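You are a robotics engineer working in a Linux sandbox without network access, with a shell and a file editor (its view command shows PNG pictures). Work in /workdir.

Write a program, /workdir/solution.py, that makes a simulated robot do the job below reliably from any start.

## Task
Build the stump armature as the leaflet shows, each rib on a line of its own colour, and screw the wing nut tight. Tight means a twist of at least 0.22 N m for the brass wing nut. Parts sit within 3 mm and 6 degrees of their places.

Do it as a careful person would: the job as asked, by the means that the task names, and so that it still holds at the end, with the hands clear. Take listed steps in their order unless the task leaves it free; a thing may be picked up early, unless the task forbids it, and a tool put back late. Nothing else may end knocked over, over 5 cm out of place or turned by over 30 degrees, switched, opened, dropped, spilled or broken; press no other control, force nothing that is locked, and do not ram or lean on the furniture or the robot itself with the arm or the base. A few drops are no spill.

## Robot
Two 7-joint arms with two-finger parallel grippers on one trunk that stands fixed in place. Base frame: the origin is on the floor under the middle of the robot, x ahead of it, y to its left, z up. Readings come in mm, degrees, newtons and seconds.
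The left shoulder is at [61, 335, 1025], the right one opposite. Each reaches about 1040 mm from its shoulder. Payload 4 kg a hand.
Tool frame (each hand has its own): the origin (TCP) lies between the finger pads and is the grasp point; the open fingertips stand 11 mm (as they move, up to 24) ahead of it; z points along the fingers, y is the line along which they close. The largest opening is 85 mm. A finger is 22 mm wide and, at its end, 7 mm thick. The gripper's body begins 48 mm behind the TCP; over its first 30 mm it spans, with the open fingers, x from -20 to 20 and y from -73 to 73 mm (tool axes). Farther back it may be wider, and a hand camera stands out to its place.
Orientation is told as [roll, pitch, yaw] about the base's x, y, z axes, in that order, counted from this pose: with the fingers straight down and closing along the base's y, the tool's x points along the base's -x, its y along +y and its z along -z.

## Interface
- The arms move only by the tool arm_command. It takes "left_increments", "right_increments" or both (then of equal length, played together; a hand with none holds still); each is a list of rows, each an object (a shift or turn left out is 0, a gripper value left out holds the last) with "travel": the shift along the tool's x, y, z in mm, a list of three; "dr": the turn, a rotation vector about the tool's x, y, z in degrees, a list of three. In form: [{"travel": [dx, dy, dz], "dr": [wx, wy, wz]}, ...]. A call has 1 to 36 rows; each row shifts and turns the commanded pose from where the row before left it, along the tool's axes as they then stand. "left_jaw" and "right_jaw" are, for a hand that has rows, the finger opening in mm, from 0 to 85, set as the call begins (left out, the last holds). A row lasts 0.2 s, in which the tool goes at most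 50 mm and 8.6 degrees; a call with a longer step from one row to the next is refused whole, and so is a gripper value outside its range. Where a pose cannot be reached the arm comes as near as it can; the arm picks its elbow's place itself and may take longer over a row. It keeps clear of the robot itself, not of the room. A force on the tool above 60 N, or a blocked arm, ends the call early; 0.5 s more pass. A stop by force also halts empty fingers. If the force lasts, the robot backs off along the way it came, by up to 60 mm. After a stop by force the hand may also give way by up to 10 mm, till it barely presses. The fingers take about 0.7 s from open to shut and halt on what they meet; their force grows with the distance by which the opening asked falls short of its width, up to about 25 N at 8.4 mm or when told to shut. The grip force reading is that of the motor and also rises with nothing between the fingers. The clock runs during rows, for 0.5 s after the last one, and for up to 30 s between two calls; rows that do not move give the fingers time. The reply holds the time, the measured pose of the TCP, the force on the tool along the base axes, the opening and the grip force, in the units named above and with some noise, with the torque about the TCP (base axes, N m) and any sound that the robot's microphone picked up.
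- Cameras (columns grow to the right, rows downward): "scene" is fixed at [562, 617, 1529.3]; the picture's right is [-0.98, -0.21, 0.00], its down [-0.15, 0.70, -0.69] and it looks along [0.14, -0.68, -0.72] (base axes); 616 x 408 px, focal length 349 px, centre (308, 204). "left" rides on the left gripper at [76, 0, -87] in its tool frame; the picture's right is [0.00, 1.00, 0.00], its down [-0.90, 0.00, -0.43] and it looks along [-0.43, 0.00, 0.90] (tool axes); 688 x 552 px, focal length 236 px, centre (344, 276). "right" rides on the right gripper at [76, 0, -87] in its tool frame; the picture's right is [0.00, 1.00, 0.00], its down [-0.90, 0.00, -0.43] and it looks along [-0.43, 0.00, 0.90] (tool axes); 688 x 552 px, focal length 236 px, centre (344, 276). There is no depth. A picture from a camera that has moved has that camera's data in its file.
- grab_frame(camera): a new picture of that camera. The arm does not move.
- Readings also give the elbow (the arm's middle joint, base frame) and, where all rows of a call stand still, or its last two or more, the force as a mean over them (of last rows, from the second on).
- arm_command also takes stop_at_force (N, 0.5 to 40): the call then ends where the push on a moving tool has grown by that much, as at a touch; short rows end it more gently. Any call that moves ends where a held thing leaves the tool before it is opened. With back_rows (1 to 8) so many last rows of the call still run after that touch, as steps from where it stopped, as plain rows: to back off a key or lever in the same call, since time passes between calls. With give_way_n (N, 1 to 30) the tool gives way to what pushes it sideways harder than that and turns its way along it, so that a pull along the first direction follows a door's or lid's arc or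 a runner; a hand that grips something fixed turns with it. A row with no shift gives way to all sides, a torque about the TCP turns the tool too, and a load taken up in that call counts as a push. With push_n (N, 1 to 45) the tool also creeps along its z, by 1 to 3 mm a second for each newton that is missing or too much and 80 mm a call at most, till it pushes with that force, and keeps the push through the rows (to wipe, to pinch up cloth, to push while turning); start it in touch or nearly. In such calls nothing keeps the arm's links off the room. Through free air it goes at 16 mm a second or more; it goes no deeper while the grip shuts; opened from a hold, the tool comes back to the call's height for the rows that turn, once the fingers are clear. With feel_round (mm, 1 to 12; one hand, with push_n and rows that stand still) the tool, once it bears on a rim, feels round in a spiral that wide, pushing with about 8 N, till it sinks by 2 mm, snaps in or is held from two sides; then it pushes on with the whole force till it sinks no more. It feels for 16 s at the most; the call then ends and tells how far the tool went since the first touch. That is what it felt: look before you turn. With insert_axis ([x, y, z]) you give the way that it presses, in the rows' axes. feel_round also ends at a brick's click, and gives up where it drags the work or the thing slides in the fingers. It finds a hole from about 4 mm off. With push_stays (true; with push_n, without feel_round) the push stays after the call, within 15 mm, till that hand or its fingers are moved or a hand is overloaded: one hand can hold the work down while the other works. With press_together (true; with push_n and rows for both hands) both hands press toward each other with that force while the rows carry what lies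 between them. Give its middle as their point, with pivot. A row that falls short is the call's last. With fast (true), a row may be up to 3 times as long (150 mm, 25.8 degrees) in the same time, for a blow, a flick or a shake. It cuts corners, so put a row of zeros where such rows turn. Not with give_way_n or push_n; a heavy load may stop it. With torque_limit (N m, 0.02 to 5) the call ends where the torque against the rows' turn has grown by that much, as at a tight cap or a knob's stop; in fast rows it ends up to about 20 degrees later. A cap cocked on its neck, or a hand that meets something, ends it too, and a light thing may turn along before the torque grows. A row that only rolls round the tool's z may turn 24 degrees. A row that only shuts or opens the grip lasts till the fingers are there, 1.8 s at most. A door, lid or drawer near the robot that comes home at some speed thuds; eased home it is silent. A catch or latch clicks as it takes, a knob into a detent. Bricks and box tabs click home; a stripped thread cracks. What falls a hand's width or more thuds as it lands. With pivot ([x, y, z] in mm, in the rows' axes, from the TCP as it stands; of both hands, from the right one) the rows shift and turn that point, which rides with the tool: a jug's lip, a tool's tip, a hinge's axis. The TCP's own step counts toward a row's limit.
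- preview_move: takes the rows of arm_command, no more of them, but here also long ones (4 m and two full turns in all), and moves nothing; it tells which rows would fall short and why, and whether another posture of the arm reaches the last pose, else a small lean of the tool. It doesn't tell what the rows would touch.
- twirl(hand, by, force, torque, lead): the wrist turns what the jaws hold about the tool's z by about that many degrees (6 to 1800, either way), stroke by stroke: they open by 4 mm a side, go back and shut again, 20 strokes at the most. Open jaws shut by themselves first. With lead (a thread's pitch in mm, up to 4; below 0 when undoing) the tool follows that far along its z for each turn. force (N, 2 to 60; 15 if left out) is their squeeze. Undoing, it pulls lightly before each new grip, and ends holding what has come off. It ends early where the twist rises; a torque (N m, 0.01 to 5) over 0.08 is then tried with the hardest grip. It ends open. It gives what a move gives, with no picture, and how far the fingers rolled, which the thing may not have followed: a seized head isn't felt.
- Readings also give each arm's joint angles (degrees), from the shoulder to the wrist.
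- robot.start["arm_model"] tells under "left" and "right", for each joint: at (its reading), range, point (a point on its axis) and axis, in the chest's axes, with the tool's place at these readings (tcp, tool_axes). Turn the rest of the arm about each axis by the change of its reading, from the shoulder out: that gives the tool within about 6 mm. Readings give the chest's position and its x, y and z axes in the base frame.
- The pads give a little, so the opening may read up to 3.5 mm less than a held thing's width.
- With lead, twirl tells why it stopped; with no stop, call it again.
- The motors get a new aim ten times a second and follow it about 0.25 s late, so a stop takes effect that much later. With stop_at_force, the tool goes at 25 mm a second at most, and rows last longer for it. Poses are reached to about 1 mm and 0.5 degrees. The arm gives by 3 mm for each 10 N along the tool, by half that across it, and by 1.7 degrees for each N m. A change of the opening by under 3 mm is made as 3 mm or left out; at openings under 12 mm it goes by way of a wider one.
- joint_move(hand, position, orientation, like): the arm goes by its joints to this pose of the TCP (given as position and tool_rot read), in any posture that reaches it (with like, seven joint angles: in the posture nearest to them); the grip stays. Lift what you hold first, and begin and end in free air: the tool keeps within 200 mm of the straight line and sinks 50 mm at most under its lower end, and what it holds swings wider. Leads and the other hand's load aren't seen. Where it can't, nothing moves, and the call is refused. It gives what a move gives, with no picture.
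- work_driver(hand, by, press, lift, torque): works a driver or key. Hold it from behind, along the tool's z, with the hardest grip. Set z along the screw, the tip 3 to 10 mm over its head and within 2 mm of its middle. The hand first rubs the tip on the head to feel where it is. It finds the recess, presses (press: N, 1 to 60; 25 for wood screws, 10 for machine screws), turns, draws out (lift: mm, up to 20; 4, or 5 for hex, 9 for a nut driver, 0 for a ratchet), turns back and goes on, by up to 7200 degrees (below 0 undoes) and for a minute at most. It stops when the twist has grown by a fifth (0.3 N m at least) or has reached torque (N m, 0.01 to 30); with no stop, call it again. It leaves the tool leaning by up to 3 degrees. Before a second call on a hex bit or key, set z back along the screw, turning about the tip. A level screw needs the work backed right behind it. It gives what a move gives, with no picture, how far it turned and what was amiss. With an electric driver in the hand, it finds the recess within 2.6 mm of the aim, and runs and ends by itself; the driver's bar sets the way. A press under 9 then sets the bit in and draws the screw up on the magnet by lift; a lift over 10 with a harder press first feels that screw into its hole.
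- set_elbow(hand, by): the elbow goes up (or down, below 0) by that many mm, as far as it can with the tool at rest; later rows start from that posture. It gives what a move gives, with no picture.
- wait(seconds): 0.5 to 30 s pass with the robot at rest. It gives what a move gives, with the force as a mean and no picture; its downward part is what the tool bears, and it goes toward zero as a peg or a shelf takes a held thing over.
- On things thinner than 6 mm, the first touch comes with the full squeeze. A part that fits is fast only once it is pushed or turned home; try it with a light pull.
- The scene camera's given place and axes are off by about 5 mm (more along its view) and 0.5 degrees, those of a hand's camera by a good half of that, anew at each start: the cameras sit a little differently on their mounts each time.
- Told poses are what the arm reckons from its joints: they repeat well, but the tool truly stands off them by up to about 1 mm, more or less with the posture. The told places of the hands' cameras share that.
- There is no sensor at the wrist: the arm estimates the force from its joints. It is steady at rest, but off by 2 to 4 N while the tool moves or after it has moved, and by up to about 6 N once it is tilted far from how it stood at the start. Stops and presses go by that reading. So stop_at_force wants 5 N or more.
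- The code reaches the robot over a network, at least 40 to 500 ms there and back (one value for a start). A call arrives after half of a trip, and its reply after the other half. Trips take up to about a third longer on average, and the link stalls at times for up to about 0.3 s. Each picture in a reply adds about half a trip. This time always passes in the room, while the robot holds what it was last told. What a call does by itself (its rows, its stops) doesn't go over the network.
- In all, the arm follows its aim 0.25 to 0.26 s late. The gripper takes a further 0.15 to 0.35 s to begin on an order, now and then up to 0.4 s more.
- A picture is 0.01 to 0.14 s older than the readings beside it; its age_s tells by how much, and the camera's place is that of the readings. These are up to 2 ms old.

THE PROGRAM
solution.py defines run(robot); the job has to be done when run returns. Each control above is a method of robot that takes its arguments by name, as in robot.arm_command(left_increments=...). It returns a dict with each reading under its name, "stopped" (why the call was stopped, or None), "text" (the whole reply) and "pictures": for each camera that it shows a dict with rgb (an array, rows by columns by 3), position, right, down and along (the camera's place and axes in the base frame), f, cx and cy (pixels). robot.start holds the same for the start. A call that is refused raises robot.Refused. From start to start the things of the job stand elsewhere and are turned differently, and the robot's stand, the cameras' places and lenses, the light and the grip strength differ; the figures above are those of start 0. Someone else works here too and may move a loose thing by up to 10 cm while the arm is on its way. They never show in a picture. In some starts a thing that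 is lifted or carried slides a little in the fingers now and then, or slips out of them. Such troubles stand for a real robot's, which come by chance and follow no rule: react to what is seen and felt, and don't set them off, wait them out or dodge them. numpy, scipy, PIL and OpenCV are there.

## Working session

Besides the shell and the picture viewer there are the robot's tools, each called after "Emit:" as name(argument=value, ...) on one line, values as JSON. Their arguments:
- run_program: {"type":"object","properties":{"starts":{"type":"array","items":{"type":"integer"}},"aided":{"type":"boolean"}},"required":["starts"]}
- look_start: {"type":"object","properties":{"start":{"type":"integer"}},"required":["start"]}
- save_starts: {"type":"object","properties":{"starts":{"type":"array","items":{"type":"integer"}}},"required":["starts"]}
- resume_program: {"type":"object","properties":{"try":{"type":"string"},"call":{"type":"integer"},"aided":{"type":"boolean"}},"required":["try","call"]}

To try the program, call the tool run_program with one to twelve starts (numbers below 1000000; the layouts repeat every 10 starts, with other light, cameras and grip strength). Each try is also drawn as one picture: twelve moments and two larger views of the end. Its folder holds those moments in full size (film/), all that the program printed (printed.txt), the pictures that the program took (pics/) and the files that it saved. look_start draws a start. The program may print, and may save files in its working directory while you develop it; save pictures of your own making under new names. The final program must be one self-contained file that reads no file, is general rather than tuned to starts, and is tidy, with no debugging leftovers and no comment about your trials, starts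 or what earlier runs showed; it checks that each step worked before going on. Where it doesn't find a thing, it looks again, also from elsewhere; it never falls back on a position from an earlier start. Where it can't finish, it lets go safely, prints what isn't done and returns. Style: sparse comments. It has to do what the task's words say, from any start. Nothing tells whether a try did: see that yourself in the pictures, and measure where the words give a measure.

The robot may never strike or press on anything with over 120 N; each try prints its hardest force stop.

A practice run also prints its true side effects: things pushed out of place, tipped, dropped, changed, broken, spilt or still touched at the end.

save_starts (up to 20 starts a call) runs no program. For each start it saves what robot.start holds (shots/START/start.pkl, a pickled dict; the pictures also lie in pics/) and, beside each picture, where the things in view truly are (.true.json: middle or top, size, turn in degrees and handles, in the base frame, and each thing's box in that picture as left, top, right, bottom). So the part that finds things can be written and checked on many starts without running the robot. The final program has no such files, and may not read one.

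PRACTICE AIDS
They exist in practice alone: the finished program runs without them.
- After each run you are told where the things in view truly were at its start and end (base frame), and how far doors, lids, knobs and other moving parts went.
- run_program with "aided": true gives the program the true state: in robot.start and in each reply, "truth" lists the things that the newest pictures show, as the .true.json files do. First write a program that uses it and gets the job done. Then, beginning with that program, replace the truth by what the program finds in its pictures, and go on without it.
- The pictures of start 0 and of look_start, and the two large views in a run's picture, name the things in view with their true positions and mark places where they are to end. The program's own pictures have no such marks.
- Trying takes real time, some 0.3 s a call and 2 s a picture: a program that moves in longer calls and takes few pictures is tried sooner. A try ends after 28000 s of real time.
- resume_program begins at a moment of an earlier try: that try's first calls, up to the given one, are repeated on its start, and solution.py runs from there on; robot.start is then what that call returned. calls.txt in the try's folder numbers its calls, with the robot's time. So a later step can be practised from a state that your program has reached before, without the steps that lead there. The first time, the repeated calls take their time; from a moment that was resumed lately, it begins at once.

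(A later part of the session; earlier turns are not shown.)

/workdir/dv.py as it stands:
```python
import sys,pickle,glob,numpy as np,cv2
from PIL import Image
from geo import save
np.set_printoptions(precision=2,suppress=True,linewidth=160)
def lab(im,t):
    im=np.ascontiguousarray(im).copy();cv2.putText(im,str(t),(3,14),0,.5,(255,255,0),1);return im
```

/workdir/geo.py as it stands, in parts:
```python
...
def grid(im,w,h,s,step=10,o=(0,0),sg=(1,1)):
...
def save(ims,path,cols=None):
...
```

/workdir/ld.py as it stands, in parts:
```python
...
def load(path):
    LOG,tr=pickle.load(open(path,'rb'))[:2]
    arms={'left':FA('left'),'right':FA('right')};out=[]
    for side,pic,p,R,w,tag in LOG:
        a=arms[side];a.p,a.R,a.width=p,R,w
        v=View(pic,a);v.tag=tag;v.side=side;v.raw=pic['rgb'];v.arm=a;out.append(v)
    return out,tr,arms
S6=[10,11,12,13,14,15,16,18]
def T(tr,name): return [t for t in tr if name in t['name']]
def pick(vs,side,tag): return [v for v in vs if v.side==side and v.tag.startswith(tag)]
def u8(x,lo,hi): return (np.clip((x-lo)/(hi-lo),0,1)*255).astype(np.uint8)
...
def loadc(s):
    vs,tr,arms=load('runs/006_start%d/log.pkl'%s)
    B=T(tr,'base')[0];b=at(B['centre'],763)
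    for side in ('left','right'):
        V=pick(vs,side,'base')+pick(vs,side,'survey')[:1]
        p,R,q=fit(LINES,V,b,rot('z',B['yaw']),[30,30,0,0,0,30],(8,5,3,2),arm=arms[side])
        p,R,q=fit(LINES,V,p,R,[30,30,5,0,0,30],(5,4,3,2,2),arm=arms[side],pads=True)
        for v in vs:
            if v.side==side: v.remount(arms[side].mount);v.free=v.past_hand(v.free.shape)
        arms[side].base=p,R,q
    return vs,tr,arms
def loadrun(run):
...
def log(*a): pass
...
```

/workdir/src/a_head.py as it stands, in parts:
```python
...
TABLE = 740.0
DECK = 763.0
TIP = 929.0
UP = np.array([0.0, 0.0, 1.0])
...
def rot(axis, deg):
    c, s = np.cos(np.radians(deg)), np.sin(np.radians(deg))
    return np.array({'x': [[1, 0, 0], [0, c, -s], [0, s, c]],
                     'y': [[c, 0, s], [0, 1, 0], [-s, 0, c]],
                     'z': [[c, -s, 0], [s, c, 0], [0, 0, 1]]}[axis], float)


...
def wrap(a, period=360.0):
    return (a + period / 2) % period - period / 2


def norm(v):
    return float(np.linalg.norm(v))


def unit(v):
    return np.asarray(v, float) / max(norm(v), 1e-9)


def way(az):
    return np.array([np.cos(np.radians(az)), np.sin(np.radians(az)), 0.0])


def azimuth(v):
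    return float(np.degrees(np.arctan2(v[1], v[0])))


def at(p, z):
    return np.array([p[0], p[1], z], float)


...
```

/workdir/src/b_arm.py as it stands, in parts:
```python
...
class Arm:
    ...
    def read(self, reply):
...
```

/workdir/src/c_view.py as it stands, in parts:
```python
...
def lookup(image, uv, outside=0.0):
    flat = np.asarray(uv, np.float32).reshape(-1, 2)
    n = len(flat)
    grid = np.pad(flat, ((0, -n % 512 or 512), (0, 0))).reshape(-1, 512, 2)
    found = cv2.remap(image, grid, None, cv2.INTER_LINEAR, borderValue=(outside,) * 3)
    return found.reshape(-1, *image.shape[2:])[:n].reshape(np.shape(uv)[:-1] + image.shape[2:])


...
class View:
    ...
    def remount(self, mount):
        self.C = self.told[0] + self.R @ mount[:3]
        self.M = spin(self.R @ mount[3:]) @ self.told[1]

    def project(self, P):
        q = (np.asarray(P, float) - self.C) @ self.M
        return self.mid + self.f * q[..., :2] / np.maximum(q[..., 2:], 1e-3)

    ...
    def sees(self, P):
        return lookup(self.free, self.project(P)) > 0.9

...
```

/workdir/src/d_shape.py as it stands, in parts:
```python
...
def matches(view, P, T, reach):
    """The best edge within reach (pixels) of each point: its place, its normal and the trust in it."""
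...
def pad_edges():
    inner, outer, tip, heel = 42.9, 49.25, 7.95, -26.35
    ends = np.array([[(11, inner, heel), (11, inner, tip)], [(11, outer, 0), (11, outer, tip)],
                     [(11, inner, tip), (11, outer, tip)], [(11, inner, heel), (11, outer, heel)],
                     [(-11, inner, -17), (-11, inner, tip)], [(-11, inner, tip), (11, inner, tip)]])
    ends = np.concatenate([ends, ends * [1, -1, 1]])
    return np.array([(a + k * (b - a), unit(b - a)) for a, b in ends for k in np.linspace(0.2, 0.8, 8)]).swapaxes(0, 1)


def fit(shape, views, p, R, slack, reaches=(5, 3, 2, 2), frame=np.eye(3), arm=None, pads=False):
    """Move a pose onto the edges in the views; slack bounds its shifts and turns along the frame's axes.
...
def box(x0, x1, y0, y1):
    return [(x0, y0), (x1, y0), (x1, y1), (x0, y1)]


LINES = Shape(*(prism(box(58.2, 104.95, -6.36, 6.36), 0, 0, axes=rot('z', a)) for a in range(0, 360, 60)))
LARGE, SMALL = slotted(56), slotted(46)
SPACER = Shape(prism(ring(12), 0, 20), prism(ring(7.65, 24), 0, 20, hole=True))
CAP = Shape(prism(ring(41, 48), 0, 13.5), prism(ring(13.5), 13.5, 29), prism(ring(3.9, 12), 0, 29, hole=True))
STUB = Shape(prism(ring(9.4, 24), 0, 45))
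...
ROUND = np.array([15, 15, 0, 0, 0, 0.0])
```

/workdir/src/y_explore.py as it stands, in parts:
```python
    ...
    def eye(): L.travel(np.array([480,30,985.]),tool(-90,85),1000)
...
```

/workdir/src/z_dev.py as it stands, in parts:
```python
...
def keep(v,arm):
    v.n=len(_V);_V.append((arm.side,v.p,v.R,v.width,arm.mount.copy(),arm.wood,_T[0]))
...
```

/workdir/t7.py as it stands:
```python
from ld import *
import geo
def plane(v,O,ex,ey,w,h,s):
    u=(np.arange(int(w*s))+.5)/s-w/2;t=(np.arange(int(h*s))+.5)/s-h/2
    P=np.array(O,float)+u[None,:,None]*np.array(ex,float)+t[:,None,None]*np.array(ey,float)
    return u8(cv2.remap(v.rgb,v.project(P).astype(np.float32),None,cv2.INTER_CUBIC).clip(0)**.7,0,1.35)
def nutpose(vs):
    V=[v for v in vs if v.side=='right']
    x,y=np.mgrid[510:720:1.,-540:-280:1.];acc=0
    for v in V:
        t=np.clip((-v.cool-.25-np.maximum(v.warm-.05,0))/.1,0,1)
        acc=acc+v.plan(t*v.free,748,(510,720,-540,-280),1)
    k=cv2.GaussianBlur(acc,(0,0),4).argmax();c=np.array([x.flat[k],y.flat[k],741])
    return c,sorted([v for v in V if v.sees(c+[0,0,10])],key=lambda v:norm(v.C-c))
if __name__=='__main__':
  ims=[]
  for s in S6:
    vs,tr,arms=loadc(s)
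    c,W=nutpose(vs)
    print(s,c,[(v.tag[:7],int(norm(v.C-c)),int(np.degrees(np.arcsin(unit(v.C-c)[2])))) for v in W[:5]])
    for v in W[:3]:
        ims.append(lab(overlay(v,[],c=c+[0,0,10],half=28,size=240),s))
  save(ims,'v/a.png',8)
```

```bash
cd /workdir; grep -v "spot" runs/009_start8/log.txt | sed -n '12,50p' | cut -c1-200; echo; grep -v "spot" runs/009_start3/log.txt | grep -v "err \[.\?0\.., .\?0\.., .\?0\..\].*\]   $" | cut -c1-220 | head -60; grep "spot cap" runs/009_start[016]/log.txt
```

```text
56    l jump [630.2, -133.3, 990.0] err [-0.7, -0.3, 0.4] [-0.1, 0.2, 0.1] F [-1.7, 0.4, 1.8] w 85.3 [54, 45, 2, 65, 47, 52, -81]   
56 base [693.5, -127.7, 765.6] 30.48 0.9 [3.6, -1.8, 1.5, -0.1, -0.3, -0.2]
56 fetch spacer [678.6, 352.4, 741.0] 0.0 0.07
65    l jump [646.6, 352.4, 930.0] err [-0.1, 0.3, 0.3] [-0.0, 0.0, 0.2] F [-1.5, 0.8, 1.9] w 85.3 [-4, 29, 0, 127, 6, -30, -3]   
66    l play [646.6, 352.4, 815.0] err [0.4, -0.6, -0.5] [0.0, -0.1, 0.2] F [-1.1, 1.0, 0.7] w 50.5 [-3, 48, 1, 128, 4, -51, -1]   
67    l play [665.7, 353.3, 793.0] err [-0.3, 0.6, -0.3] [-0.0, -0.0, -0.3] F [-1.7, 0.7, 1.2] w 37.3 [-3, 52, 1, 124, 5, -51, -2]   
69    l play [665.7, 353.3, 765.0] err [-0.3, 0.1, 0.7] [-0.0, -0.0, -0.2] F [-0.6, 0.0, 1.6] w 37.3 [-3, 56, 1, 123, 5, -55, -1] {'stop_at_force': 8}  
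70    l play [665.7, 353.3, 765.0] err [-0.3, 0.1, 0.7] [-0.0, -0.0, -0.2] F [-0.5, -0.1, 1.4] w 24.0 [-3, 56, 1, 123, 5, -55, -1]   
71    l play [665.7, 353.3, 795.0] err [-0.0, -0.2, 0.7] [-0.0, -0.0, -0.2] F [-2.0, 0.1, 0.5] w 24.0 [-3, 52, 1, 124, 5, -51, -2]   
71 held [-0.5, 0.1, -0.6] [0.1, 0.2, 0.1] 0.98 axis [-0.2, -0.0, 57.3]
73    l play [665.7, 353.2, 975.7] err [-0.0, 0.5, 0.6] [0.1, 0.1, -0.1] F [-0.8, -0.4, 1.3] w 24.0 [-6, 24, -2, 120, 9, -19, -5]   
75    l jump [684.2, -120.8, 975.7] err [-0.6, -0.5, -0.7] [0.1, 0.2, 0.1] F [-1.7, -0.8, 0.4] w 24.0 [36, 40, 0, 88, -1, -3, 1]   
75 held [-0.4, -0.2, 0.5] [-0.0, 0.4, -0.0] 0.87 axis [-0.4, 0.4, 57.3]
76    l play [683.9, -120.8, 959.4] err [-0.0, -0.4, 0.6] [-0.1, 0.2, -0.1] F [-1.3, -0.3, 1.6] w 24.0 [35, 41, -1, 89, 0, -5, 1]   
77    l play [683.9, -120.8, 959.4] err [-0.1, -0.2, -0.8] [-0.1, 0.3, -0.1] F [-0.3, 0.1, 1.4] w 24.0 [35, 41, -1, 89, 0, -5, 1]   
78    l play [683.9, -120.8, 959.4] err [0.1, 0.5, 0.0] [0.2, -0.4, -0.2] F [-1.3, -0.5, 1.6] w 24.0 [36, 41, 0, 90, 0, -6, 1]   
80    l play [683.9, -120.8, 785.0] err [-0.8, 0.1, 151.8] [-0.3, -0.4, -0.2] F [-2.8, 0.1, 2.5] w 24.0 [35, 43, -1, 91, 0, -10, 1] {'stop_at_force': 9} stopped in row 2 (left hand): the force on the 
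80 seat [-0.6, -0.0, 145.9]
81    l play [683.1, -120.7, 936.8] err [1.0, -0.5, 0.0] [0.2, 0.4, 0.5] F [-0.1, -0.6, 1.9] w 43.5 [36, 43, 0, 90, -1, -9, 1]   
83    l play [646.7, -94.3, 980.0] err [0.7, 0.0, 0.2] [0.3, 0.5, 0.5] F [-0.7, 0.8, 0.7] w 43.5 [36, 35, 0, 98, -1, -8, 1]   
83 placed [0.3, -0.4, -0.3] -0.12 0.71
83 fetch large disc [583.1, 65.2, 741.0] -13.07 0.55
85    l jump [551.9, 72.4, 920.1] err [-0.1, -0.3, 0.3] [-0.4, -0.1, 0.1] F [-0.2, -0.6, 1.2] w 43.5 [39, 29, 0, 130, -36, -38, 14]   
86    l play [551.9, 72.4, 823.5] err [-0.2, -0.2, 0.1] [-0.2, 0.3, 0.1] F [-1.9, -0.1, 0.8] w 49.7 [37, 46, -3, 131, -28, -53, 3]   
88    l play [571.0, 68.1, 801.5] err [0.5, 0.0, -0.3] [0.1, -0.2, 0.1] F [-1.9, 0.3, 0.5] w 39.7 [36, 51, -2, 128, -26, -54, 3]   
90    l play [571.0, 68.1, 773.5] err [-0.6, -0.1, 0.2] [0.0, -0.1, -0.0] F [-1.4, 0.4, 1.3] w 39.7 [36, 55, -2, 127, -25, -58, 1] {'stop_at_force': 8}  
91    l play [571.0, 68.1, 773.5] err [-0.5, -0.1, 0.3] [-0.1, -0.2, -0.0] F [-1.6, 0.3, 1.3] w 24.8 [36, 55, -2, 127, -25, -58, 1]   
92    l play [571.0, 68.1, 803.5] err [-0.7, 0.5, 0.4] [0.0, -0.1, -0.0] F [-2.1, -0.2, 1.0] w 24.8 [36, 50, -2, 128, -26, -54, 3]   
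92 held [-1.1, 0.0, -0.2] [0.0, 0.5, -0.1] 0.85 axis [-0.4, 0.3, 57.3]
94    l play [570.6, 68.3, 984.7] err [-0.1, -0.4, 0.4] [0.1, -0.1, -0.0] F [-0.7, 0.5, 0.4] w 24.8 [46, 21, 10, 124, -46, -23, 28]   
94 REFUSED [687.7, -117.8, 984.7] [45.8, 21.0, 10.3, 123.8, -46.5, -23.3, 27.5] [24.7, 42.9, 0.0, 80.1, -76.2, 28.9, 96.1]
100    l jump [687.7, -117.8, 984.7] err [-2.8, 3.5, -3.8] [0.7, 0.8, -0.4] F [-5.9, 6.9, -1.0] w 24.8 [13, 45, -20, 80, -55, 20, 84]   
101    l play [687.7, -117.8, 984.7] err [-3.0, 3.3, -3.7] [0.7, 0.8, -0.4] F [-6.0, 6.8, -1.2] w 24.8 [14, 45, -20, 80, -55, 20, 84]   
101 held [-1.8, 0.1, -2.0] [2.1, -7.0, -1.3] 0.27 axis [4.3, -6.4, 56.8]
102    l play [689.4, -119.9, 968.0] err [5.7, 3.8, 2.6] [0.2, -0.8, 0.9] F [-1.0, 7.5, 1.2] w 24.8 [12, 47, -21, 78, -58, 20, 90]   
103    l play [689.4, -119.9, 968.0] err [2.5, 1.6, 3.1] [-0.2, -0.7, 0.2] F [0.3, 8.4, 3.0] w 24.8 [12, 47, -22, 78, -58, 20, 91]   
104    l play [689.4, -119.9, 968.0] err [2.5, 1.1, 3.2] [-0.3, -0.1, 0.1] F [0.4, 9.3, 4.2] w 24.8 [12, 47, -21, 78, -57, 21, 90]   
105    l play [689.4, -119.9, 813.7] err [2.5, 6.0, 156.2] [0.1, -0.5, 0.2] F [-3.6, 6.3, 2.1] w 24.8 [11, 47, -23, 79, -57, 20, 91] {'stop_at_force': 9} stopped in row 1 (left hand): the force on the
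105 seat [2.8, 5.9, 150.3]

36 base [635.5, -103.4, 764.4] 22.31 0.92 [3.2, 1.9, -7.9, -0.2, 0.1, 0.3]
63 base [635.4, -102.1, 767.9] 22.09 0.9 [5.5, -0.6, -3.0, 0.1, -0.2, 0.1]
63 fetch spacer [771.2, 346.3, 741.0] 0.0 0.05
79    l play [756.0, 345.8, 765.0] err [-0.2, 0.2, 0.2] [0.1, 0.0, -0.1] F [5.6, 1.2, 3.4] w 37.2 [-1, 58, 2, 106, 4, -39, -3] {'stop_at_force': 8}  
81 held [-0.2, 0.1, -0.8] [0.1, -0.2, 0.1] 0.96 axis [0.2, -0.1, 57.3]
84    l play [756.1, 345.7, 974.7] err [-0.5, 0.7, -34.4] [0.0, 0.2, -0.1] F [3.5, 1.8, 2.2] w 0.0 [-3, 36, 0, 106, 6, -16, -4]  stopped in row 5 (left hand): the held thing left the tool; the commanded pose is now the m
84 AGAIN the spacer slipped out
84 fetch spacer [724.6, 247.1, 741.0] -60.0 1.78
96    l play [717.7, 258.0, 765.0] err [-0.3, -0.2, 0.3] [-0.0, 0.1, -0.1] F [3.1, 1.1, 1.9] w 37.2 [-17, 65, -3, 82, -78, 52, 138] {'stop_at_force': 8}  
99 held [0.2, 0.1, -1.8] [0.0, 0.3, 0.0] 0.86 axis [-0.2, 0.2, 57.3]
102    l play [717.4, 258.3, 974.2] err [-1.0, -0.5, 0.5] [0.1, -0.3, 0.0] F [2.3, 0.0, 1.9] w 23.6 [-15, 44, 1, 81, -67, 61, 114]   
112 held [0.2, -0.0, -0.3] [-0.0, -0.2, -0.0] 0.89 axis [-0.2, -0.1, 57.3]
122    l play [627.0, -95.8, 784.7] err [-1.1, 0.5, 3.8] [-0.1, -0.1, -0.1] F [-2.0, 3.3, 8.0] w 23.2 [36, 56, 0, 104, 0, -35, 0] {'stop_at_force': 9}  
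122 seat [-1.1, 0.4, -2.2]
123    l play [627.0, -95.8, 787.7] err [-1.1, 0.5, 0.8] [-0.0, 0.1, -0.1] F [-0.4, 1.9, 4.4] w 23.2 [36, 56, 0, 104, 0, -35, 0]   
128    l play [590.5, -68.5, 980.0] err [-0.5, 0.8, -1.0] [0.1, 0.1, 0.1] F [2.4, -2.8, 2.5] w 44.4 [36, 29, -1, 110, 0, -14, 1]   
128 placed [-0.2, 0.8, -2.5] -0.03 0.87
128 fetch large disc [640.7, 104.0, 741.0] -0.19 0.79
138    l play [627.2, 104.4, 773.5] err [-0.0, 0.3, 0.3] [-0.0, -0.1, -0.0] F [3.9, 0.4, 3.8] w 40.4 [32, 56, -4, 117, -40, -52, 9] {'stop_at_force': 8}  
140 held [-0.1, -0.0, -0.8] [-0.1, 0.2, -0.0] 0.95 axis [-0.1, 0.0, 57.3]
143    l play [626.8, 104.8, 983.3] err [1.3, 1.0, -0.4] [0.0, 0.2, -0.1] F [2.3, 1.6, 1.0] w 24.8 [41, 26, 8, 114, -72, -26, 46]   
146 held [0.1, 0.0, -0.0] [0.0, 0.0, 0.0] 0.96 axis [-0.1, 0.2, 57.3]
155    l play [624.5, -100.6, 814.2] err [-2.1, -1.3, 3.8] [-0.0, 0.0, -0.1] F [-0.9, -0.7, 4.3] w 24.8 [53, 55, 2, 95, -69, -36, 34] {'stop_at_force': 9} stopped in row 4 (left hand): the force on the tool changed by as
155 seat [-2.0, -1.4, -2.1]
157    l play [622.4, -101.9, 818.0] err [2.1, 1.5, -0.2] [0.1, -0.0, 0.1] F [2.3, 2.1, 2.9] w 47.2 [53, 55, 2, 95, -69, -36, 34]   
160    l play [577.8, -95.8, 980.0] err [2.2, 1.7, -0.9] [-0.0, -0.0, 0.1] F [4.5, 0.9, -0.3] w 47.2 [55, 35, 0, 98, -94, -37, 63]   
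160 placed [-0.5, -1.7, -2.0] -0.11 0.89
160 fetch spacer [729.0, 203.6, 741.0] -10.0 0.03
169    l play [715.3, 206.0, 793.0] err [-0.3, -0.3, -1.1] [0.2, 0.1, 0.1] F [2.6, 1.4, 3.5] w 37.2 [11, 54, -1, 113, -2, -41, 2]   
172    l play [715.3, 206.0, 765.0] err [0.3, -0.1, 0.8] [0.1, 0.0, 0.1] F [2.8, 1.1, 1.8] w 37.2 [11, 57, -1, 112, -2, -44, 1] {'stop_at_force': 8}  
175 held [-0.0, 0.0, -1.1] [-0.1, -0.1, -0.1] 0.9 axis [0.1, 0.0, 57.3]
179 held [0.1, 0.0, -0.2] [-0.0, -0.1, -0.1] 0.9 axis [-0.0, -0.3, 57.3]
187    l play [626.7, -95.6, 829.8] err [-1.4, 0.3, 4.1] [0.1, -0.1, 0.0] F [-1.1, 4.1, 7.7] w 22.8 [36, 50, -1, 105, -1, -30, 2] {'stop_at_force': 9}  
187 seat [-1.4, 0.4, -1.9]
188    l play [626.7, -95.6, 832.8] err [-1.3, 0.3, 1.1] [0.1, -0.1, 0.0] F [0.1, 3.1, 4.8] w 22.8 [36, 50, -1, 105, -1, -30, 2]   
192    l play [589.6, -68.3, 980.0] err [1.1, 0.3, -0.8] [0.1, 0.2, 0.0] F [4.6, -1.2, 1.3] w 44.0 [36, 29, -1, 110, -2, -13, 2]   
192 placed [0.1, 0.6, -2.6] -0.04 0.83
192 fetch small disc [786.8, 103.0, 741.0] -22.54 0.23
200    l play [773.6, 109.9, 773.5] err [0.3, -0.2, -0.2] [0.0, -0.1, 0.1] F [3.5, 1.8, 1.7] w 40.0 [18, 60, 6, 96, 17, -32, -14] {'stop_at_force': 8}  
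203 held [-0.2, -0.0, -1.0] [0.1, 0.3, 0.1] 0.93 axis [-0.3, -0.0, 57.3]
206 REFUSED [624.6, -100.7, 982.6] [9.1, 37.5, -8.7, 92.5, 26.0, -4.6, -18.0] [51.8, 38.2, 0.0, 90.3, 81.7, 35.2, -108.9]
206 REFUSED [624.6, -100.7, 982.6] [9.1, 37.5, -8.7, 92.5, 26.0, -4.6, -18.0] [51.8, 38.2, 0.0, 90.3, -98.3, -35.2, 71.1]
214    l jump [624.6, -100.7, 982.6] err [-0.2, -0.5, -1.1] [0.1, -0.2, -0.3] F [5.2, 1.5, -0.8] w 25.2 [67, 40, 24, 91, 67, 23, -102]   
214 held [0.2, -0.3, 0.5] [0.9, 1.2, 0.2] 0.94 axis [-1.8, -0.7, 57.3]
217    l play [624.0, -100.8, 857.6] err [-0.2, -0.0, 105.6] [-0.3, -0.4, -0.1] F [3.1, -0.3, 3.8] w 24.8 [69, 42, 29, 93, 72, 18, -110] {'stop_at_force': 9} stopped in row 1 (left hand): the force on the tool changed by
217 seat [0.0, -0.2, 99.7]
220 placed [0.2, 0.3, -4.1] 0.79 0.33
228 fetch spacer [694.5, 302.8, 741.0] 10.0 1.88
244    l play [680.5, 299.1, 765.0] err [0.1, -0.2, 0.4] [0.0, -0.0, -0.1] F [3.5, 1.0, 4.0] w 37.2 [8, 57, -4, 118, -24, -52, 7] {'stop_at_force': 8}  
246 held [0.2, 0.0, -0.9] [-0.0, 0.1, -0.0] 0.88 axis [0.0, 0.0, 57.3]
253    l jump [626.2, -95.2, 974.7] err [-0.0, 0.9, 1.2] [-0.0, -0.2, 0.0] F [3.3, -0.3, 0.5] w 23.2 [36, 34, -1, 102, -1, -10, 1]   
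253 held [0.2, 0.0, -0.2] [-0.0, -0.0, -0.0] 0.91 axis [-0.0, 0.1, 57.3]
259    l play [626.3, -95.2, 873.3] err [0.6, -1.0, 80.8] [-0.4, -0.3, -0.1] F [1.5, 2.0, 2.9] w 23.2 [36, 36, -1, 103, -1, -14, 1] {'stop_at_force': 9} stopped in row 1 (left hand): the force on the tool changed by as m
259 seat [0.7, -1.1, 74.9]
260    l play [626.9, -96.2, 954.1] err [-1.0, 0.6, -0.2] [0.2, 0.5, -0.1] F [3.1, 1.3, 2.4] w 44.0 [36, 36, -1, 102, -1, -13, 1]   
262    l play [590.9, -69.1, 980.0] err [-0.7, 1.1, -0.4] [0.2, 0.5, -0.1] F [2.5, 0.6, 1.7] w 44.0 [35, 29, -2, 110, -1, -14, 1]   
262 placed [-1.4, -1.1, -3.1] 0.01 0.39
262 fetch small disc [624.7, 280.0, 741.0] -29.06 0.88
272    l play [613.2, 286.6, 773.5] err [-0.1, 0.4, -0.2] [-0.0, -0.0, 0.1] F [2.9, 0.8, 4.2] w 40.0 [-12, 55, 2, 126, 43, -57, -1] {'stop_at_force': 8}  
275    l play [613.2, 286.6, 803.5] err [-0.1, -1.4, -0.3] [-0.1, -0.0, 0.0] F [2.6, 0.6, 1.0] w 24.8 [-12, 50, 2, 127, 45, -54, -4]   
runs/009_start0/log.txt:62 spot cap [832.9, 236.0, 741.0] 0.0 0.53 0.64
runs/009_start1/log.txt:57 spot cap [839.3, 273.8, 741.0] 0.0 0.52 0.69
runs/009_start1/log.txt:69 spot cap [838.8, 274.4, 741.0] 0.0 0.42 0.47
```

```bash
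cd /workdir
cat > t8.py <<'EOF'
from ld import *
TR={0:(673,-114,-81),1:(655,-108,-84),3:(636,-103,-98),6:(636,-107,-81),8:(692,-126,-89)}
ims=[]
for s in TR:
    V=loadrun('009_start%d'%s)
    for i0 in (0,4):
        vs=[V[i] for i in range(i0,i0+4)];a=vs[0].arm;m0=a.mount.copy();a.mount=np.zeros(6)
        b=np.array([*TR[s][:2],764.]);R=rot('z',TR[s][2])
        p,R,q0=fit(LINES,vs,b,R,[30,30,0,0,0,30],(8,5,3,2),arm=a);m1=a.mount.copy()
        out=[]
        for zs in (6,1):
            a.mount=m1.copy()
            p2,R2,q=fit(LINES,vs,p,R,[30,30,zs,0,0,30],(5,4,3,2,2),arm=a,pads=True);out+=[p2-b,a.mount.round(1),round(q,2)]
        print(s,vs[0].side[0],p-b,m1.round(1),'|',*out)
        if s in(3,8) and i0==4:
            for v in vs[:2]:
                im=cv2.resize(u8(v.rgb.clip(0)**.6,0,1.3),None,fx=2,fy=2);P,_=pad_edges()@v.R.T
                for q in v.project(v.p+P)*2+.5: cv2.circle(im,tuple(np.round(q).astype(int).tolist()),1,(0,255,0),-1)
                ims.append(im[560:860,340:1040])
save(ims,'v/a.png',2)
EOF
python3 t8.py
```

```text
0 r [0.73 1.87 0.  ] [-1.7  0.7  2.1 -0.3  0.1  0.1] | [0.8  1.83 0.4 ] [-1.5 -0.   1.2 -0.4  0.2  0. ] 0.96 [0.84 1.81 0.16] [-1.5 -0.   1.3 -0.5  0.2  0. ] 0.96
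0 l [-1.04  0.84  0.  ] [ 0.3  0.6 -0.1 -0.2 -0.1  0.2] | [-0.84  1.09  0.53] [-0.2 -0.3 -0.4 -0.2  0.   0.1] 0.92 [-0.76  1.1   0.25] [-0.2 -0.3 -0.4 -0.2  0.   0.1] 0.92
1 r [ 0.04 -0.38  0.  ] [ 0.5 -0.5 -0.7  0.1 -0.   0.1] | [ 0.13 -0.3  -0.21] [ 2.  -1.1 -0.8  0.  -0.3  0. ] 0.92 [ 0.1  -0.29 -0.08] [ 2.  -1.1 -0.8  0.  -0.3  0. ] 0.92
1 l [-1.06  0.15  0.  ] [ 3.7 -2.7 -6.   0.3 -0.  -0.1] | [-0.98  0.27  0.13] [ 3.1 -3.3 -6.1  0.2  0.1 -0.1] 0.92 [-0.96  0.28  0.06] [ 3.1 -3.3 -6.   0.2  0.1 -0.1] 0.92
3 r [-0.6  -0.32  0.  ] [ 2.9  1.5 -7.4 -0.2  0.1  0.3] | [-0.46 -0.43  0.48] [ 3.2  1.9 -7.9 -0.2  0.1  0.3] 0.92 [-0.42 -0.46  0.2 ] [ 3.2  1.9 -7.8 -0.2  0.1  0.3] 0.92
3 l [-0.56  1.15  0.  ] [ 2.7 -0.  -0.8  0.4 -0.1 -0.1] | [-0.65  0.87  3.92] [ 5.5 -0.6 -3.   0.1 -0.2  0.1] 0.9 [-0.47  1.03  0.77] [ 4.1  0.3 -1.7  0.4 -0.2  0. ] 0.85
6 r [-0.59 -0.23  0.  ] [ 1.1 -0.4  0.5  0.2  0.   0. ] | [-0.54 -0.54  1.72] [ 0.5  2.  -0.1  0.6  0.2  0.1] 0.92 [-0.41 -0.57  0.65] [0.4 1.9 0.2 0.5 0.2 0.1] 0.92
6 l [ 0.89 -0.4   0.  ] [ 0.9 -0.1 -0.3  0.1  0.1 -0.2] | [ 0.85 -0.6  -0.77] [ 1.7  1.3 -0.3  0.2 -0.  -0.2] 0.93 [ 0.74 -0.62 -0.35] [ 1.8  1.2 -0.4  0.2 -0.  -0.1] 0.93
8 r [ 0.29 -1.29  0.  ] [ 1.   0.8 -0.8 -0.2  0.1 -0. ] | [ 0.41 -1.58  0.7 ] [ 0.8  1.5 -1.6 -0.1  0.2  0. ] 0.94 [ 0.42 -1.59  0.15] [ 0.5  1.3 -1.3 -0.2  0.2  0. ] 0.93
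8 l [ 1.45 -1.6   0.  ] [ 2.6 -1.1  2.1  0.1 -0.2 -0.2] | [ 1.47 -1.66  1.69] [ 3.6 -1.8  1.5 -0.1 -0.3 -0.2] 0.9 [ 1.68 -1.54  0.68] [ 3.5 -1.7  1.7 -0.  -0.3 -0.2] 0.9
```

View /workdir/v/a.png

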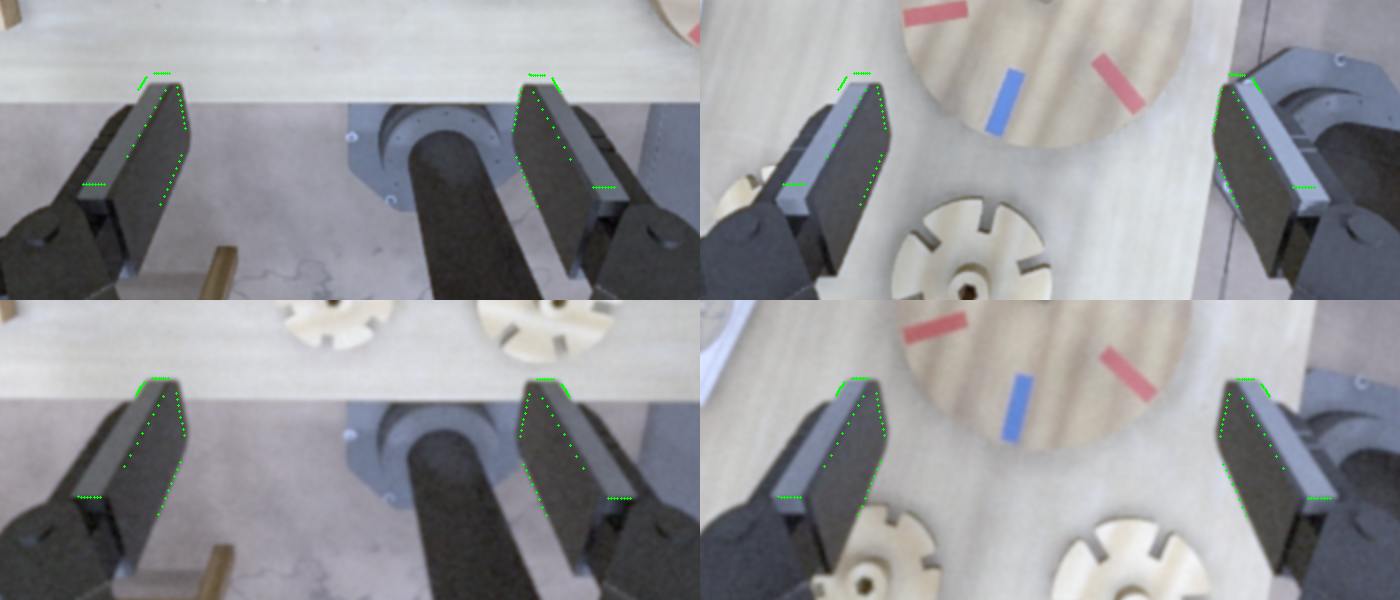

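```bash
cd /workdir; cat > t4.py <<'EOF'
from ld import *
M=pickle.load(open('mounts.pkl','rb'))
D={}
def add(key,V,b,yaw):
    a=V[0].arm;a.mount=np.zeros(6)
    p,R,q0=fit(LINES,V,b,rot('z',yaw),[30,30,0,0,0,30],(8,5,3,2),arm=a)
    p,R,q=fit(LINES,V,p,R,[30,30,10,0,0,30],(8,6,5,4,3,2,2),arm=a,pads=True)
    for v in V: v.f0=v.f
    D[key]=V,b,yaw,np.r_[a.mount,p[:2]-b[:2],wrap(azimuth(R[:,0])-yaw),p[2]-b[2],0]
for s in S6:
    vs,tr,arms=load('runs/006_start%d/log.pkl'%s);B=T(tr,'base')[0]
    for side in ('left','right'): add((s,side),pick(vs,side,'base')+pick(vs,side,'survey')[:1],at(B['centre'],764),B['yaw'])
TR={0:(673,-114,-81),1:(655,-108,-84),3:(636,-103,-98),6:(636,-107,-81),8:(692,-126,-89)}
for s in TR:
    V=loadrun('009_start%d'%s)
    for i0 in (0,4): add((s,i0),[V[i] for i in range(i0,i0+4)],np.array([*TR[s][:2],764.]),TR[s][2])
def pads(g):
    yi,yo,zt,zb,yi2,zt2,xx=g[:7];P=[];Tn=[]
    for sg in (1,-1):
        for a,b in (((11,yi,zb),(11,yi,zt)),((11,yo,zt-8),(11,yo,zt)),((11,yi,zt),(11,yo,zt)),((11,yi,zb),(11,yo,zb)),((-11,yi2,zt-25),(-11,yi2,zt)),((-11,yi2,zt2),(11,yi2,zt2))):
            a=np.array(a)*[1,sg,1];b=np.array(b)*[1,sg,1]
            for k in np.linspace(.2,.8,6): P.append(a+k*(b-a));Tn.append(unit(b-a))
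    return np.array(P),np.array(Tn)
def lines(g):
    r0,r1,w=g[7:10];P=[];Tn=[]
    for az in range(0,360,60):
        c=np.pad(np.array(box(r0,r1,-w,w)),((0,0),(0,1)))@rot('z',az).T
        for i in range(4):
            a,b=c[i],c[(i+1)%4]
            for k in np.linspace(.15,.85,3 if i%2 else 8): P.append(a+k*(b-a));Tn.append(unit(b-a))
    return np.array(P),np.array(Tn)
def pts(key,x,g):
    V,b,yaw,_=D[key];out=[]
    Pp,Tp=pads(g);Pl,Tl=lines(g);R=rot('z',yaw+x[8])
    for v in V:
        v.remount(x[:6]);v.f=v.f0*(1+x[10]/100)
        out.append((v,b+[x[6],x[7],x[9]]+Pl@R.T,Tl@R.T,1));out.append((v,v.p+Pp@v.R.T,Tp@v.R.T,0))
    return out
for mode,pz,pf in (('z',3,.001),('zf',3,2)):
  g=np.array([44,49.3,8,-26.3,42.6,8,0,58.2,105,6.4]);X={k:D[k][3].copy() for k in D};n=10
  pr=np.array([3,3,5,.35,.35,.35,10,10,10,pz,pf])
  for it,reach in enumerate((4,3,2,2,2)):
    H=np.eye(n)*1e-3;h=np.zeros(n);keep={};rms=[];E=[]
    for key in D:
        x=X[key];F=[]
        for v,P,Tn,m in pts(key,x,g):
            f=list(matches(v,P,Tn,reach))
            if m: f[2]=f[2]*v.sees(P)
            F.append(f)
        def res(x,g): return np.concatenate([np.sum((v.project(P)-f[0])*f[1],1) for (v,P,_,_),f in zip(pts(key,x,g),F)])
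        e=res(x,g);w=np.concatenate([f[2] for f in F])/(1+(e/(.3*reach))**2)/4
        E.append([np.median(e.reshape(len(D[key][0]),-1)[:,-72:].reshape(-1,12,6),axis=(0,2)),np.concatenate([f[2] for f in F]).reshape(len(D[key][0]),-1)[:,-72:].reshape(-1,12,6).mean((0,2))])
        J=np.array([(res(x+.01*d,g)-e)/.01 for d in np.eye(11)]).T;G=np.array([(res(x,g+.01*d)-e)/.01 for d in np.eye(n)]).T
        A=J.T@(J*w[:,None])+np.diag(1/pr**2);a=J.T@(w*e)+x/pr**2;Bm=J.T@(G*w[:,None])
        H+=G.T@(G*w[:,None])-Bm.T@np.linalg.solve(A,Bm);h+=G.T@(w*e)-Bm.T@np.linalg.solve(A,a);keep[key]=A,a,Bm
        rms.append(np.sqrt((w*e*e).sum()/w.sum()))
    dg=-np.linalg.solve(H,h);g=g+dg
    for key,(A,a,Bm) in keep.items(): X[key]=X[key]-np.linalg.solve(A,a+Bm@dg)
  XX=np.array(list(X.values()))
  print(mode,g,'rms',np.mean(rms).round(3));print(' mean',XX.mean(0),'\n std',XX.std(0));print(' edge res std',np.array(E)[:,0].std(0),'trust',np.array(E)[:,1].mean(0))
  print(' z',XX[:,9],'\n f',XX[:,10]);print(XX[21],E[21][0])
EOF
python3 t4.py
```

```text
z [ 44.04  49.08   7.67 -26.36  42.7   11.17   0.    58.18 104.86   6.35] rms 0.276
 mean [ 0.63 -0.01  0.5  -0.   -0.05 -0.   -0.01 -0.03  0.2   0.   -0.  ] 
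 std [2.24 1.91 3.7  0.21 0.21 0.18 0.89 0.92 0.29 0.77 0.  ]
 edge res std [0.18 0.2  0.29 0.37 0.18 0.33 0.33 0.22 0.35 0.38 0.32 0.27] trust [0.92 0.86 0.96 0.95 0.93 0.94 0.96 0.98 0.99 0.94 0.95 0.95]
 z [ 0.49  0.    0.29  0.45 -1.61  0.86 -0.39  0.43  0.56 -0.16 -0.78  0.43 -2.18  0.38 -0.56 -0.12  0.    0.13 -0.37 -0.2   0.15  0.42  1.3  -0.98  0.1   1.37] 
 f [ 0. -0. -0.  0. -0. -0. -0.  0.  0.  0. -0. -0. -0.  0. -0. -0.  0.  0.  0. -0.  0. -0.  0.  0.  0. -0.]
[ 5.41 -0.89  0.84  0.16 -0.54 -0.05 -0.5   0.89  0.33  0.42 -0.  ] [ 0.09 -0.01  0.35 -0.12 -0.08  0.   -0.18  0.09 -0.09 -0.26  0.12 -0.06]
zf [ 44.01  49.04   7.68 -26.33  42.68  11.19   0.    58.18 104.86   6.35] rms 0.27
 mean [ 0.56  0.02  0.61 -0.   -0.04  0.01 -0.01 -0.03  0.19 -0.02 -0.03] 
 std [2.15 1.92 3.69 0.21 0.2  0.19 0.89 0.92 0.29 0.83 0.29]
 edge res std [0.18 0.19 0.31 0.2  0.17 0.33 0.18 0.2  0.35 0.37 0.32 0.28] trust [0.91 0.87 0.96 0.95 0.92 0.94 0.96 0.98 0.99 0.95 0.95 0.95]
 z [-0.35  0.05  0.94  0.17 -1.35  0.9  -0.01  0.41  0.34 -0.32 -0.45  0.87 -1.56  0.11  0.16  0.06 -1.03 -0.41 -0.91  0.29 -0.29  1.48  1.2  -1.08 -1.13  1.51] 
 f [ 0.4  -0.07 -0.41  0.19 -0.19 -0.07 -0.25  0.    0.1   0.08 -0.22 -0.35 -0.38  0.18 -0.41 -0.17  0.46  0.24  0.23 -0.28  0.19 -0.59  0.01  0.02  0.55 -0.1 ]
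[ 4.99 -0.79  1.42  0.16 -0.5   0.   -0.46  0.88  0.28  1.48 -0.59] [ 0.01 -0.05  0.45 -0.11 -0.11  0.11 -0.08  0.1  -0.09  0.18  0.13 -0.09]
```

```bash
cd /workdir; python3 - <<'EOF'
s=open('src/d_shape.py').read()
a=s.index("    inner, outer, tip, heel");b=s.index("    ends = np.concatenate([ends, ends")
s=s[:a]+'''    inner, outer, corner, heel, face, tip = 44.05, 49.1, 7.7, -26.35, 42.7, 11.15
    ends = np.array([[(11, inner, heel), (11, inner, corner)], [(11, outer, 0), (11, outer, corner)],
                     [(11, inner, corner), (11, outer, corner)], [(11, inner, heel), (11, outer, heel)],
                     [(-11, face, -17), (-11, face, corner)], [(-11, face, tip), (11, face, tip)]])
'''+s[b:]
s=s.replace("box(58.2, 104.95, -6.36, 6.36)","box(58.2, 104.85, -6.35, 6.35)")
open('src/d_shape.py','w').write(s)
s=open('src/a_head.py').read()
s=s.replace("DECK = 763.0","DECK = 764.0")
open('src/a_head.py','w').write(s)
s=open('ld.py').read()
s=s.replace("at(B['centre'],763)","at(B['centre'],764)").replace("[30,30,5,0,0,30],(5,4,3,2,2)","[30,30,2,0,0,30],(8,6,4,3,2,2)")
open('ld.py','w').write(s)
EOF
cat > t9.py <<'EOF'
from ld import *
from t7 import plane,nutpose
def circles(data,C):
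    # data: list of (views, p); C: list of [r,z,side]
    C=np.array(C,float);ps=np.array([p[:2] for _,p in data]);A=np.radians(np.arange(0,360,6));U=np.c_[np.cos(A),np.sin(A),0*A];Tn=np.c_[-np.sin(A),np.cos(A),0*A]
    def P(x,i,k): return at(x[2*len(C)+2*i:][:2],740+x[2*k+1])+x[2*k]*U
    x=np.r_[C[:,:2].ravel(),ps.ravel()]
    for reach in (3,2,2,1.5):
        F=[]
        for i,(V,_) in enumerate(data):
            for v in V:
                for k in range(len(C)):
                    Q=P(x,i,k);d=U@unit(at(v.C-Q.mean(0),0));m=v.sees(Q)&((d*C[k,2]>.3) if C[k,2] else True)
                    if m.sum()>3: F.append((v,i,k,m,*matches(v,Q[m],Tn[m],reach)))
        x=least_squares(lambda x:np.concatenate([np.sum((v.project(P(x,i,k)[m])-uv)*n,1)*w for v,i,k,m,uv,n,w in F]),x,loss='cauchy',f_scale=.5).x
    return x[:2*len(C)].reshape(-1,2).round(2).tolist(),x[2*len(C):].reshape(-1,2)
cap=[];sp=[];st=[];nt=[];ims=[]
for s in S6:
    vs,tr,arms=loadc(s);V=[v for v in vs if v.side=='left'];W=[v for v in vs if v.side=='right']
    near=lambda V,p,n,d=330:[v for v in sorted(V,key=lambda v:norm(v.C-p)) if v.sees(p+[0,0,10]) and norm(v.C-p)<d][:n]
    c={10:[833,234.6],11:[840,272],12:[804.6,247],13:[813,251],14:[876.6,253],15:[834.5,266.6],18:[876.5,242]}.get(s)
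    if c: p=at(c,740);cap.append((near(V,p,4),fit(CAP,near(V,p,4),p,np.eye(3),ROUND)[0]))
    p=at(T(tr,'spacer')[0]['centre'],740);sp.append((near(V,p,4),fit(SPACER,near(V,p,4),p,np.eye(3),ROUND)[0]))
    p=at(T(tr,'stub')[0]['centre'],740);st.append((near(W,p,4),fit(STUB,near(W,p,4),p,np.eye(3),ROUND)[0]))
    c,W=nutpose(vs);nt.append((W[:3],c))
print('cap',circles(cap,[[41,0,1],[41,13,1],[41,13,-1],[13.5,13.5,1],[13.5,29,1],[13.5,29,-1],[3.9,29,0]])[0])
print('spacer',circles(sp,[[12,0,1],[12,20,1],[12,20,-1],[7.6,20,0]])[0])
print('stub',circles(st,[[9.4,0,1],[9.4,45,1],[9.4,45,-1]])[0])
r,ps=circles(nt,[[9,0,1],[4,14,0],[8,14,0]]);print('nut',r)
for (W,c),q in zip(nt,ps):
    p=at(q,740);t=[np.clip((-v.cool-.2)/.1,0,1) for v in W]
    yaw=max(range(0,180,2),key=lambda a:sum(lookup(tt,v.project(np.array([p+r*way(a)+z*UP for r in(-18,-15,15,18) for z in (12,16,19)]))).sum() for tt,v in zip(t,W)))
    v=max(W,key=lambda v:abs(unit(v.C-p)@way(yaw+90)))
    if abs(unit(v.C-p)@way(yaw+90))>.45:
        import geo
        ims.append(geo.grid(plane(v,p+[0,0,10],way(yaw),-UP,60,40,8),60,40,8,5,(0,10),(1,-1)))
save(ims,'v/a.png',4)
EOF
python3 t9.py
```

```text
cap [[42.8, 0.18], [43.1, 11.95], [42.03, 12.8], [13.84, 13.97], [13.41, 27.11], [12.86, 29.05], [3.88, 28.98]]
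spacer [[11.76, 0.1], [12.17, 19.89], [11.84, 19.51], [7.26, 18.88]]
stub [[9.52, 0.41], [9.37, 43.52], [8.66, 43.45]]
nut [[9.17, -1.17], [4.02, 10.13], [7.12, 10.01]]
```

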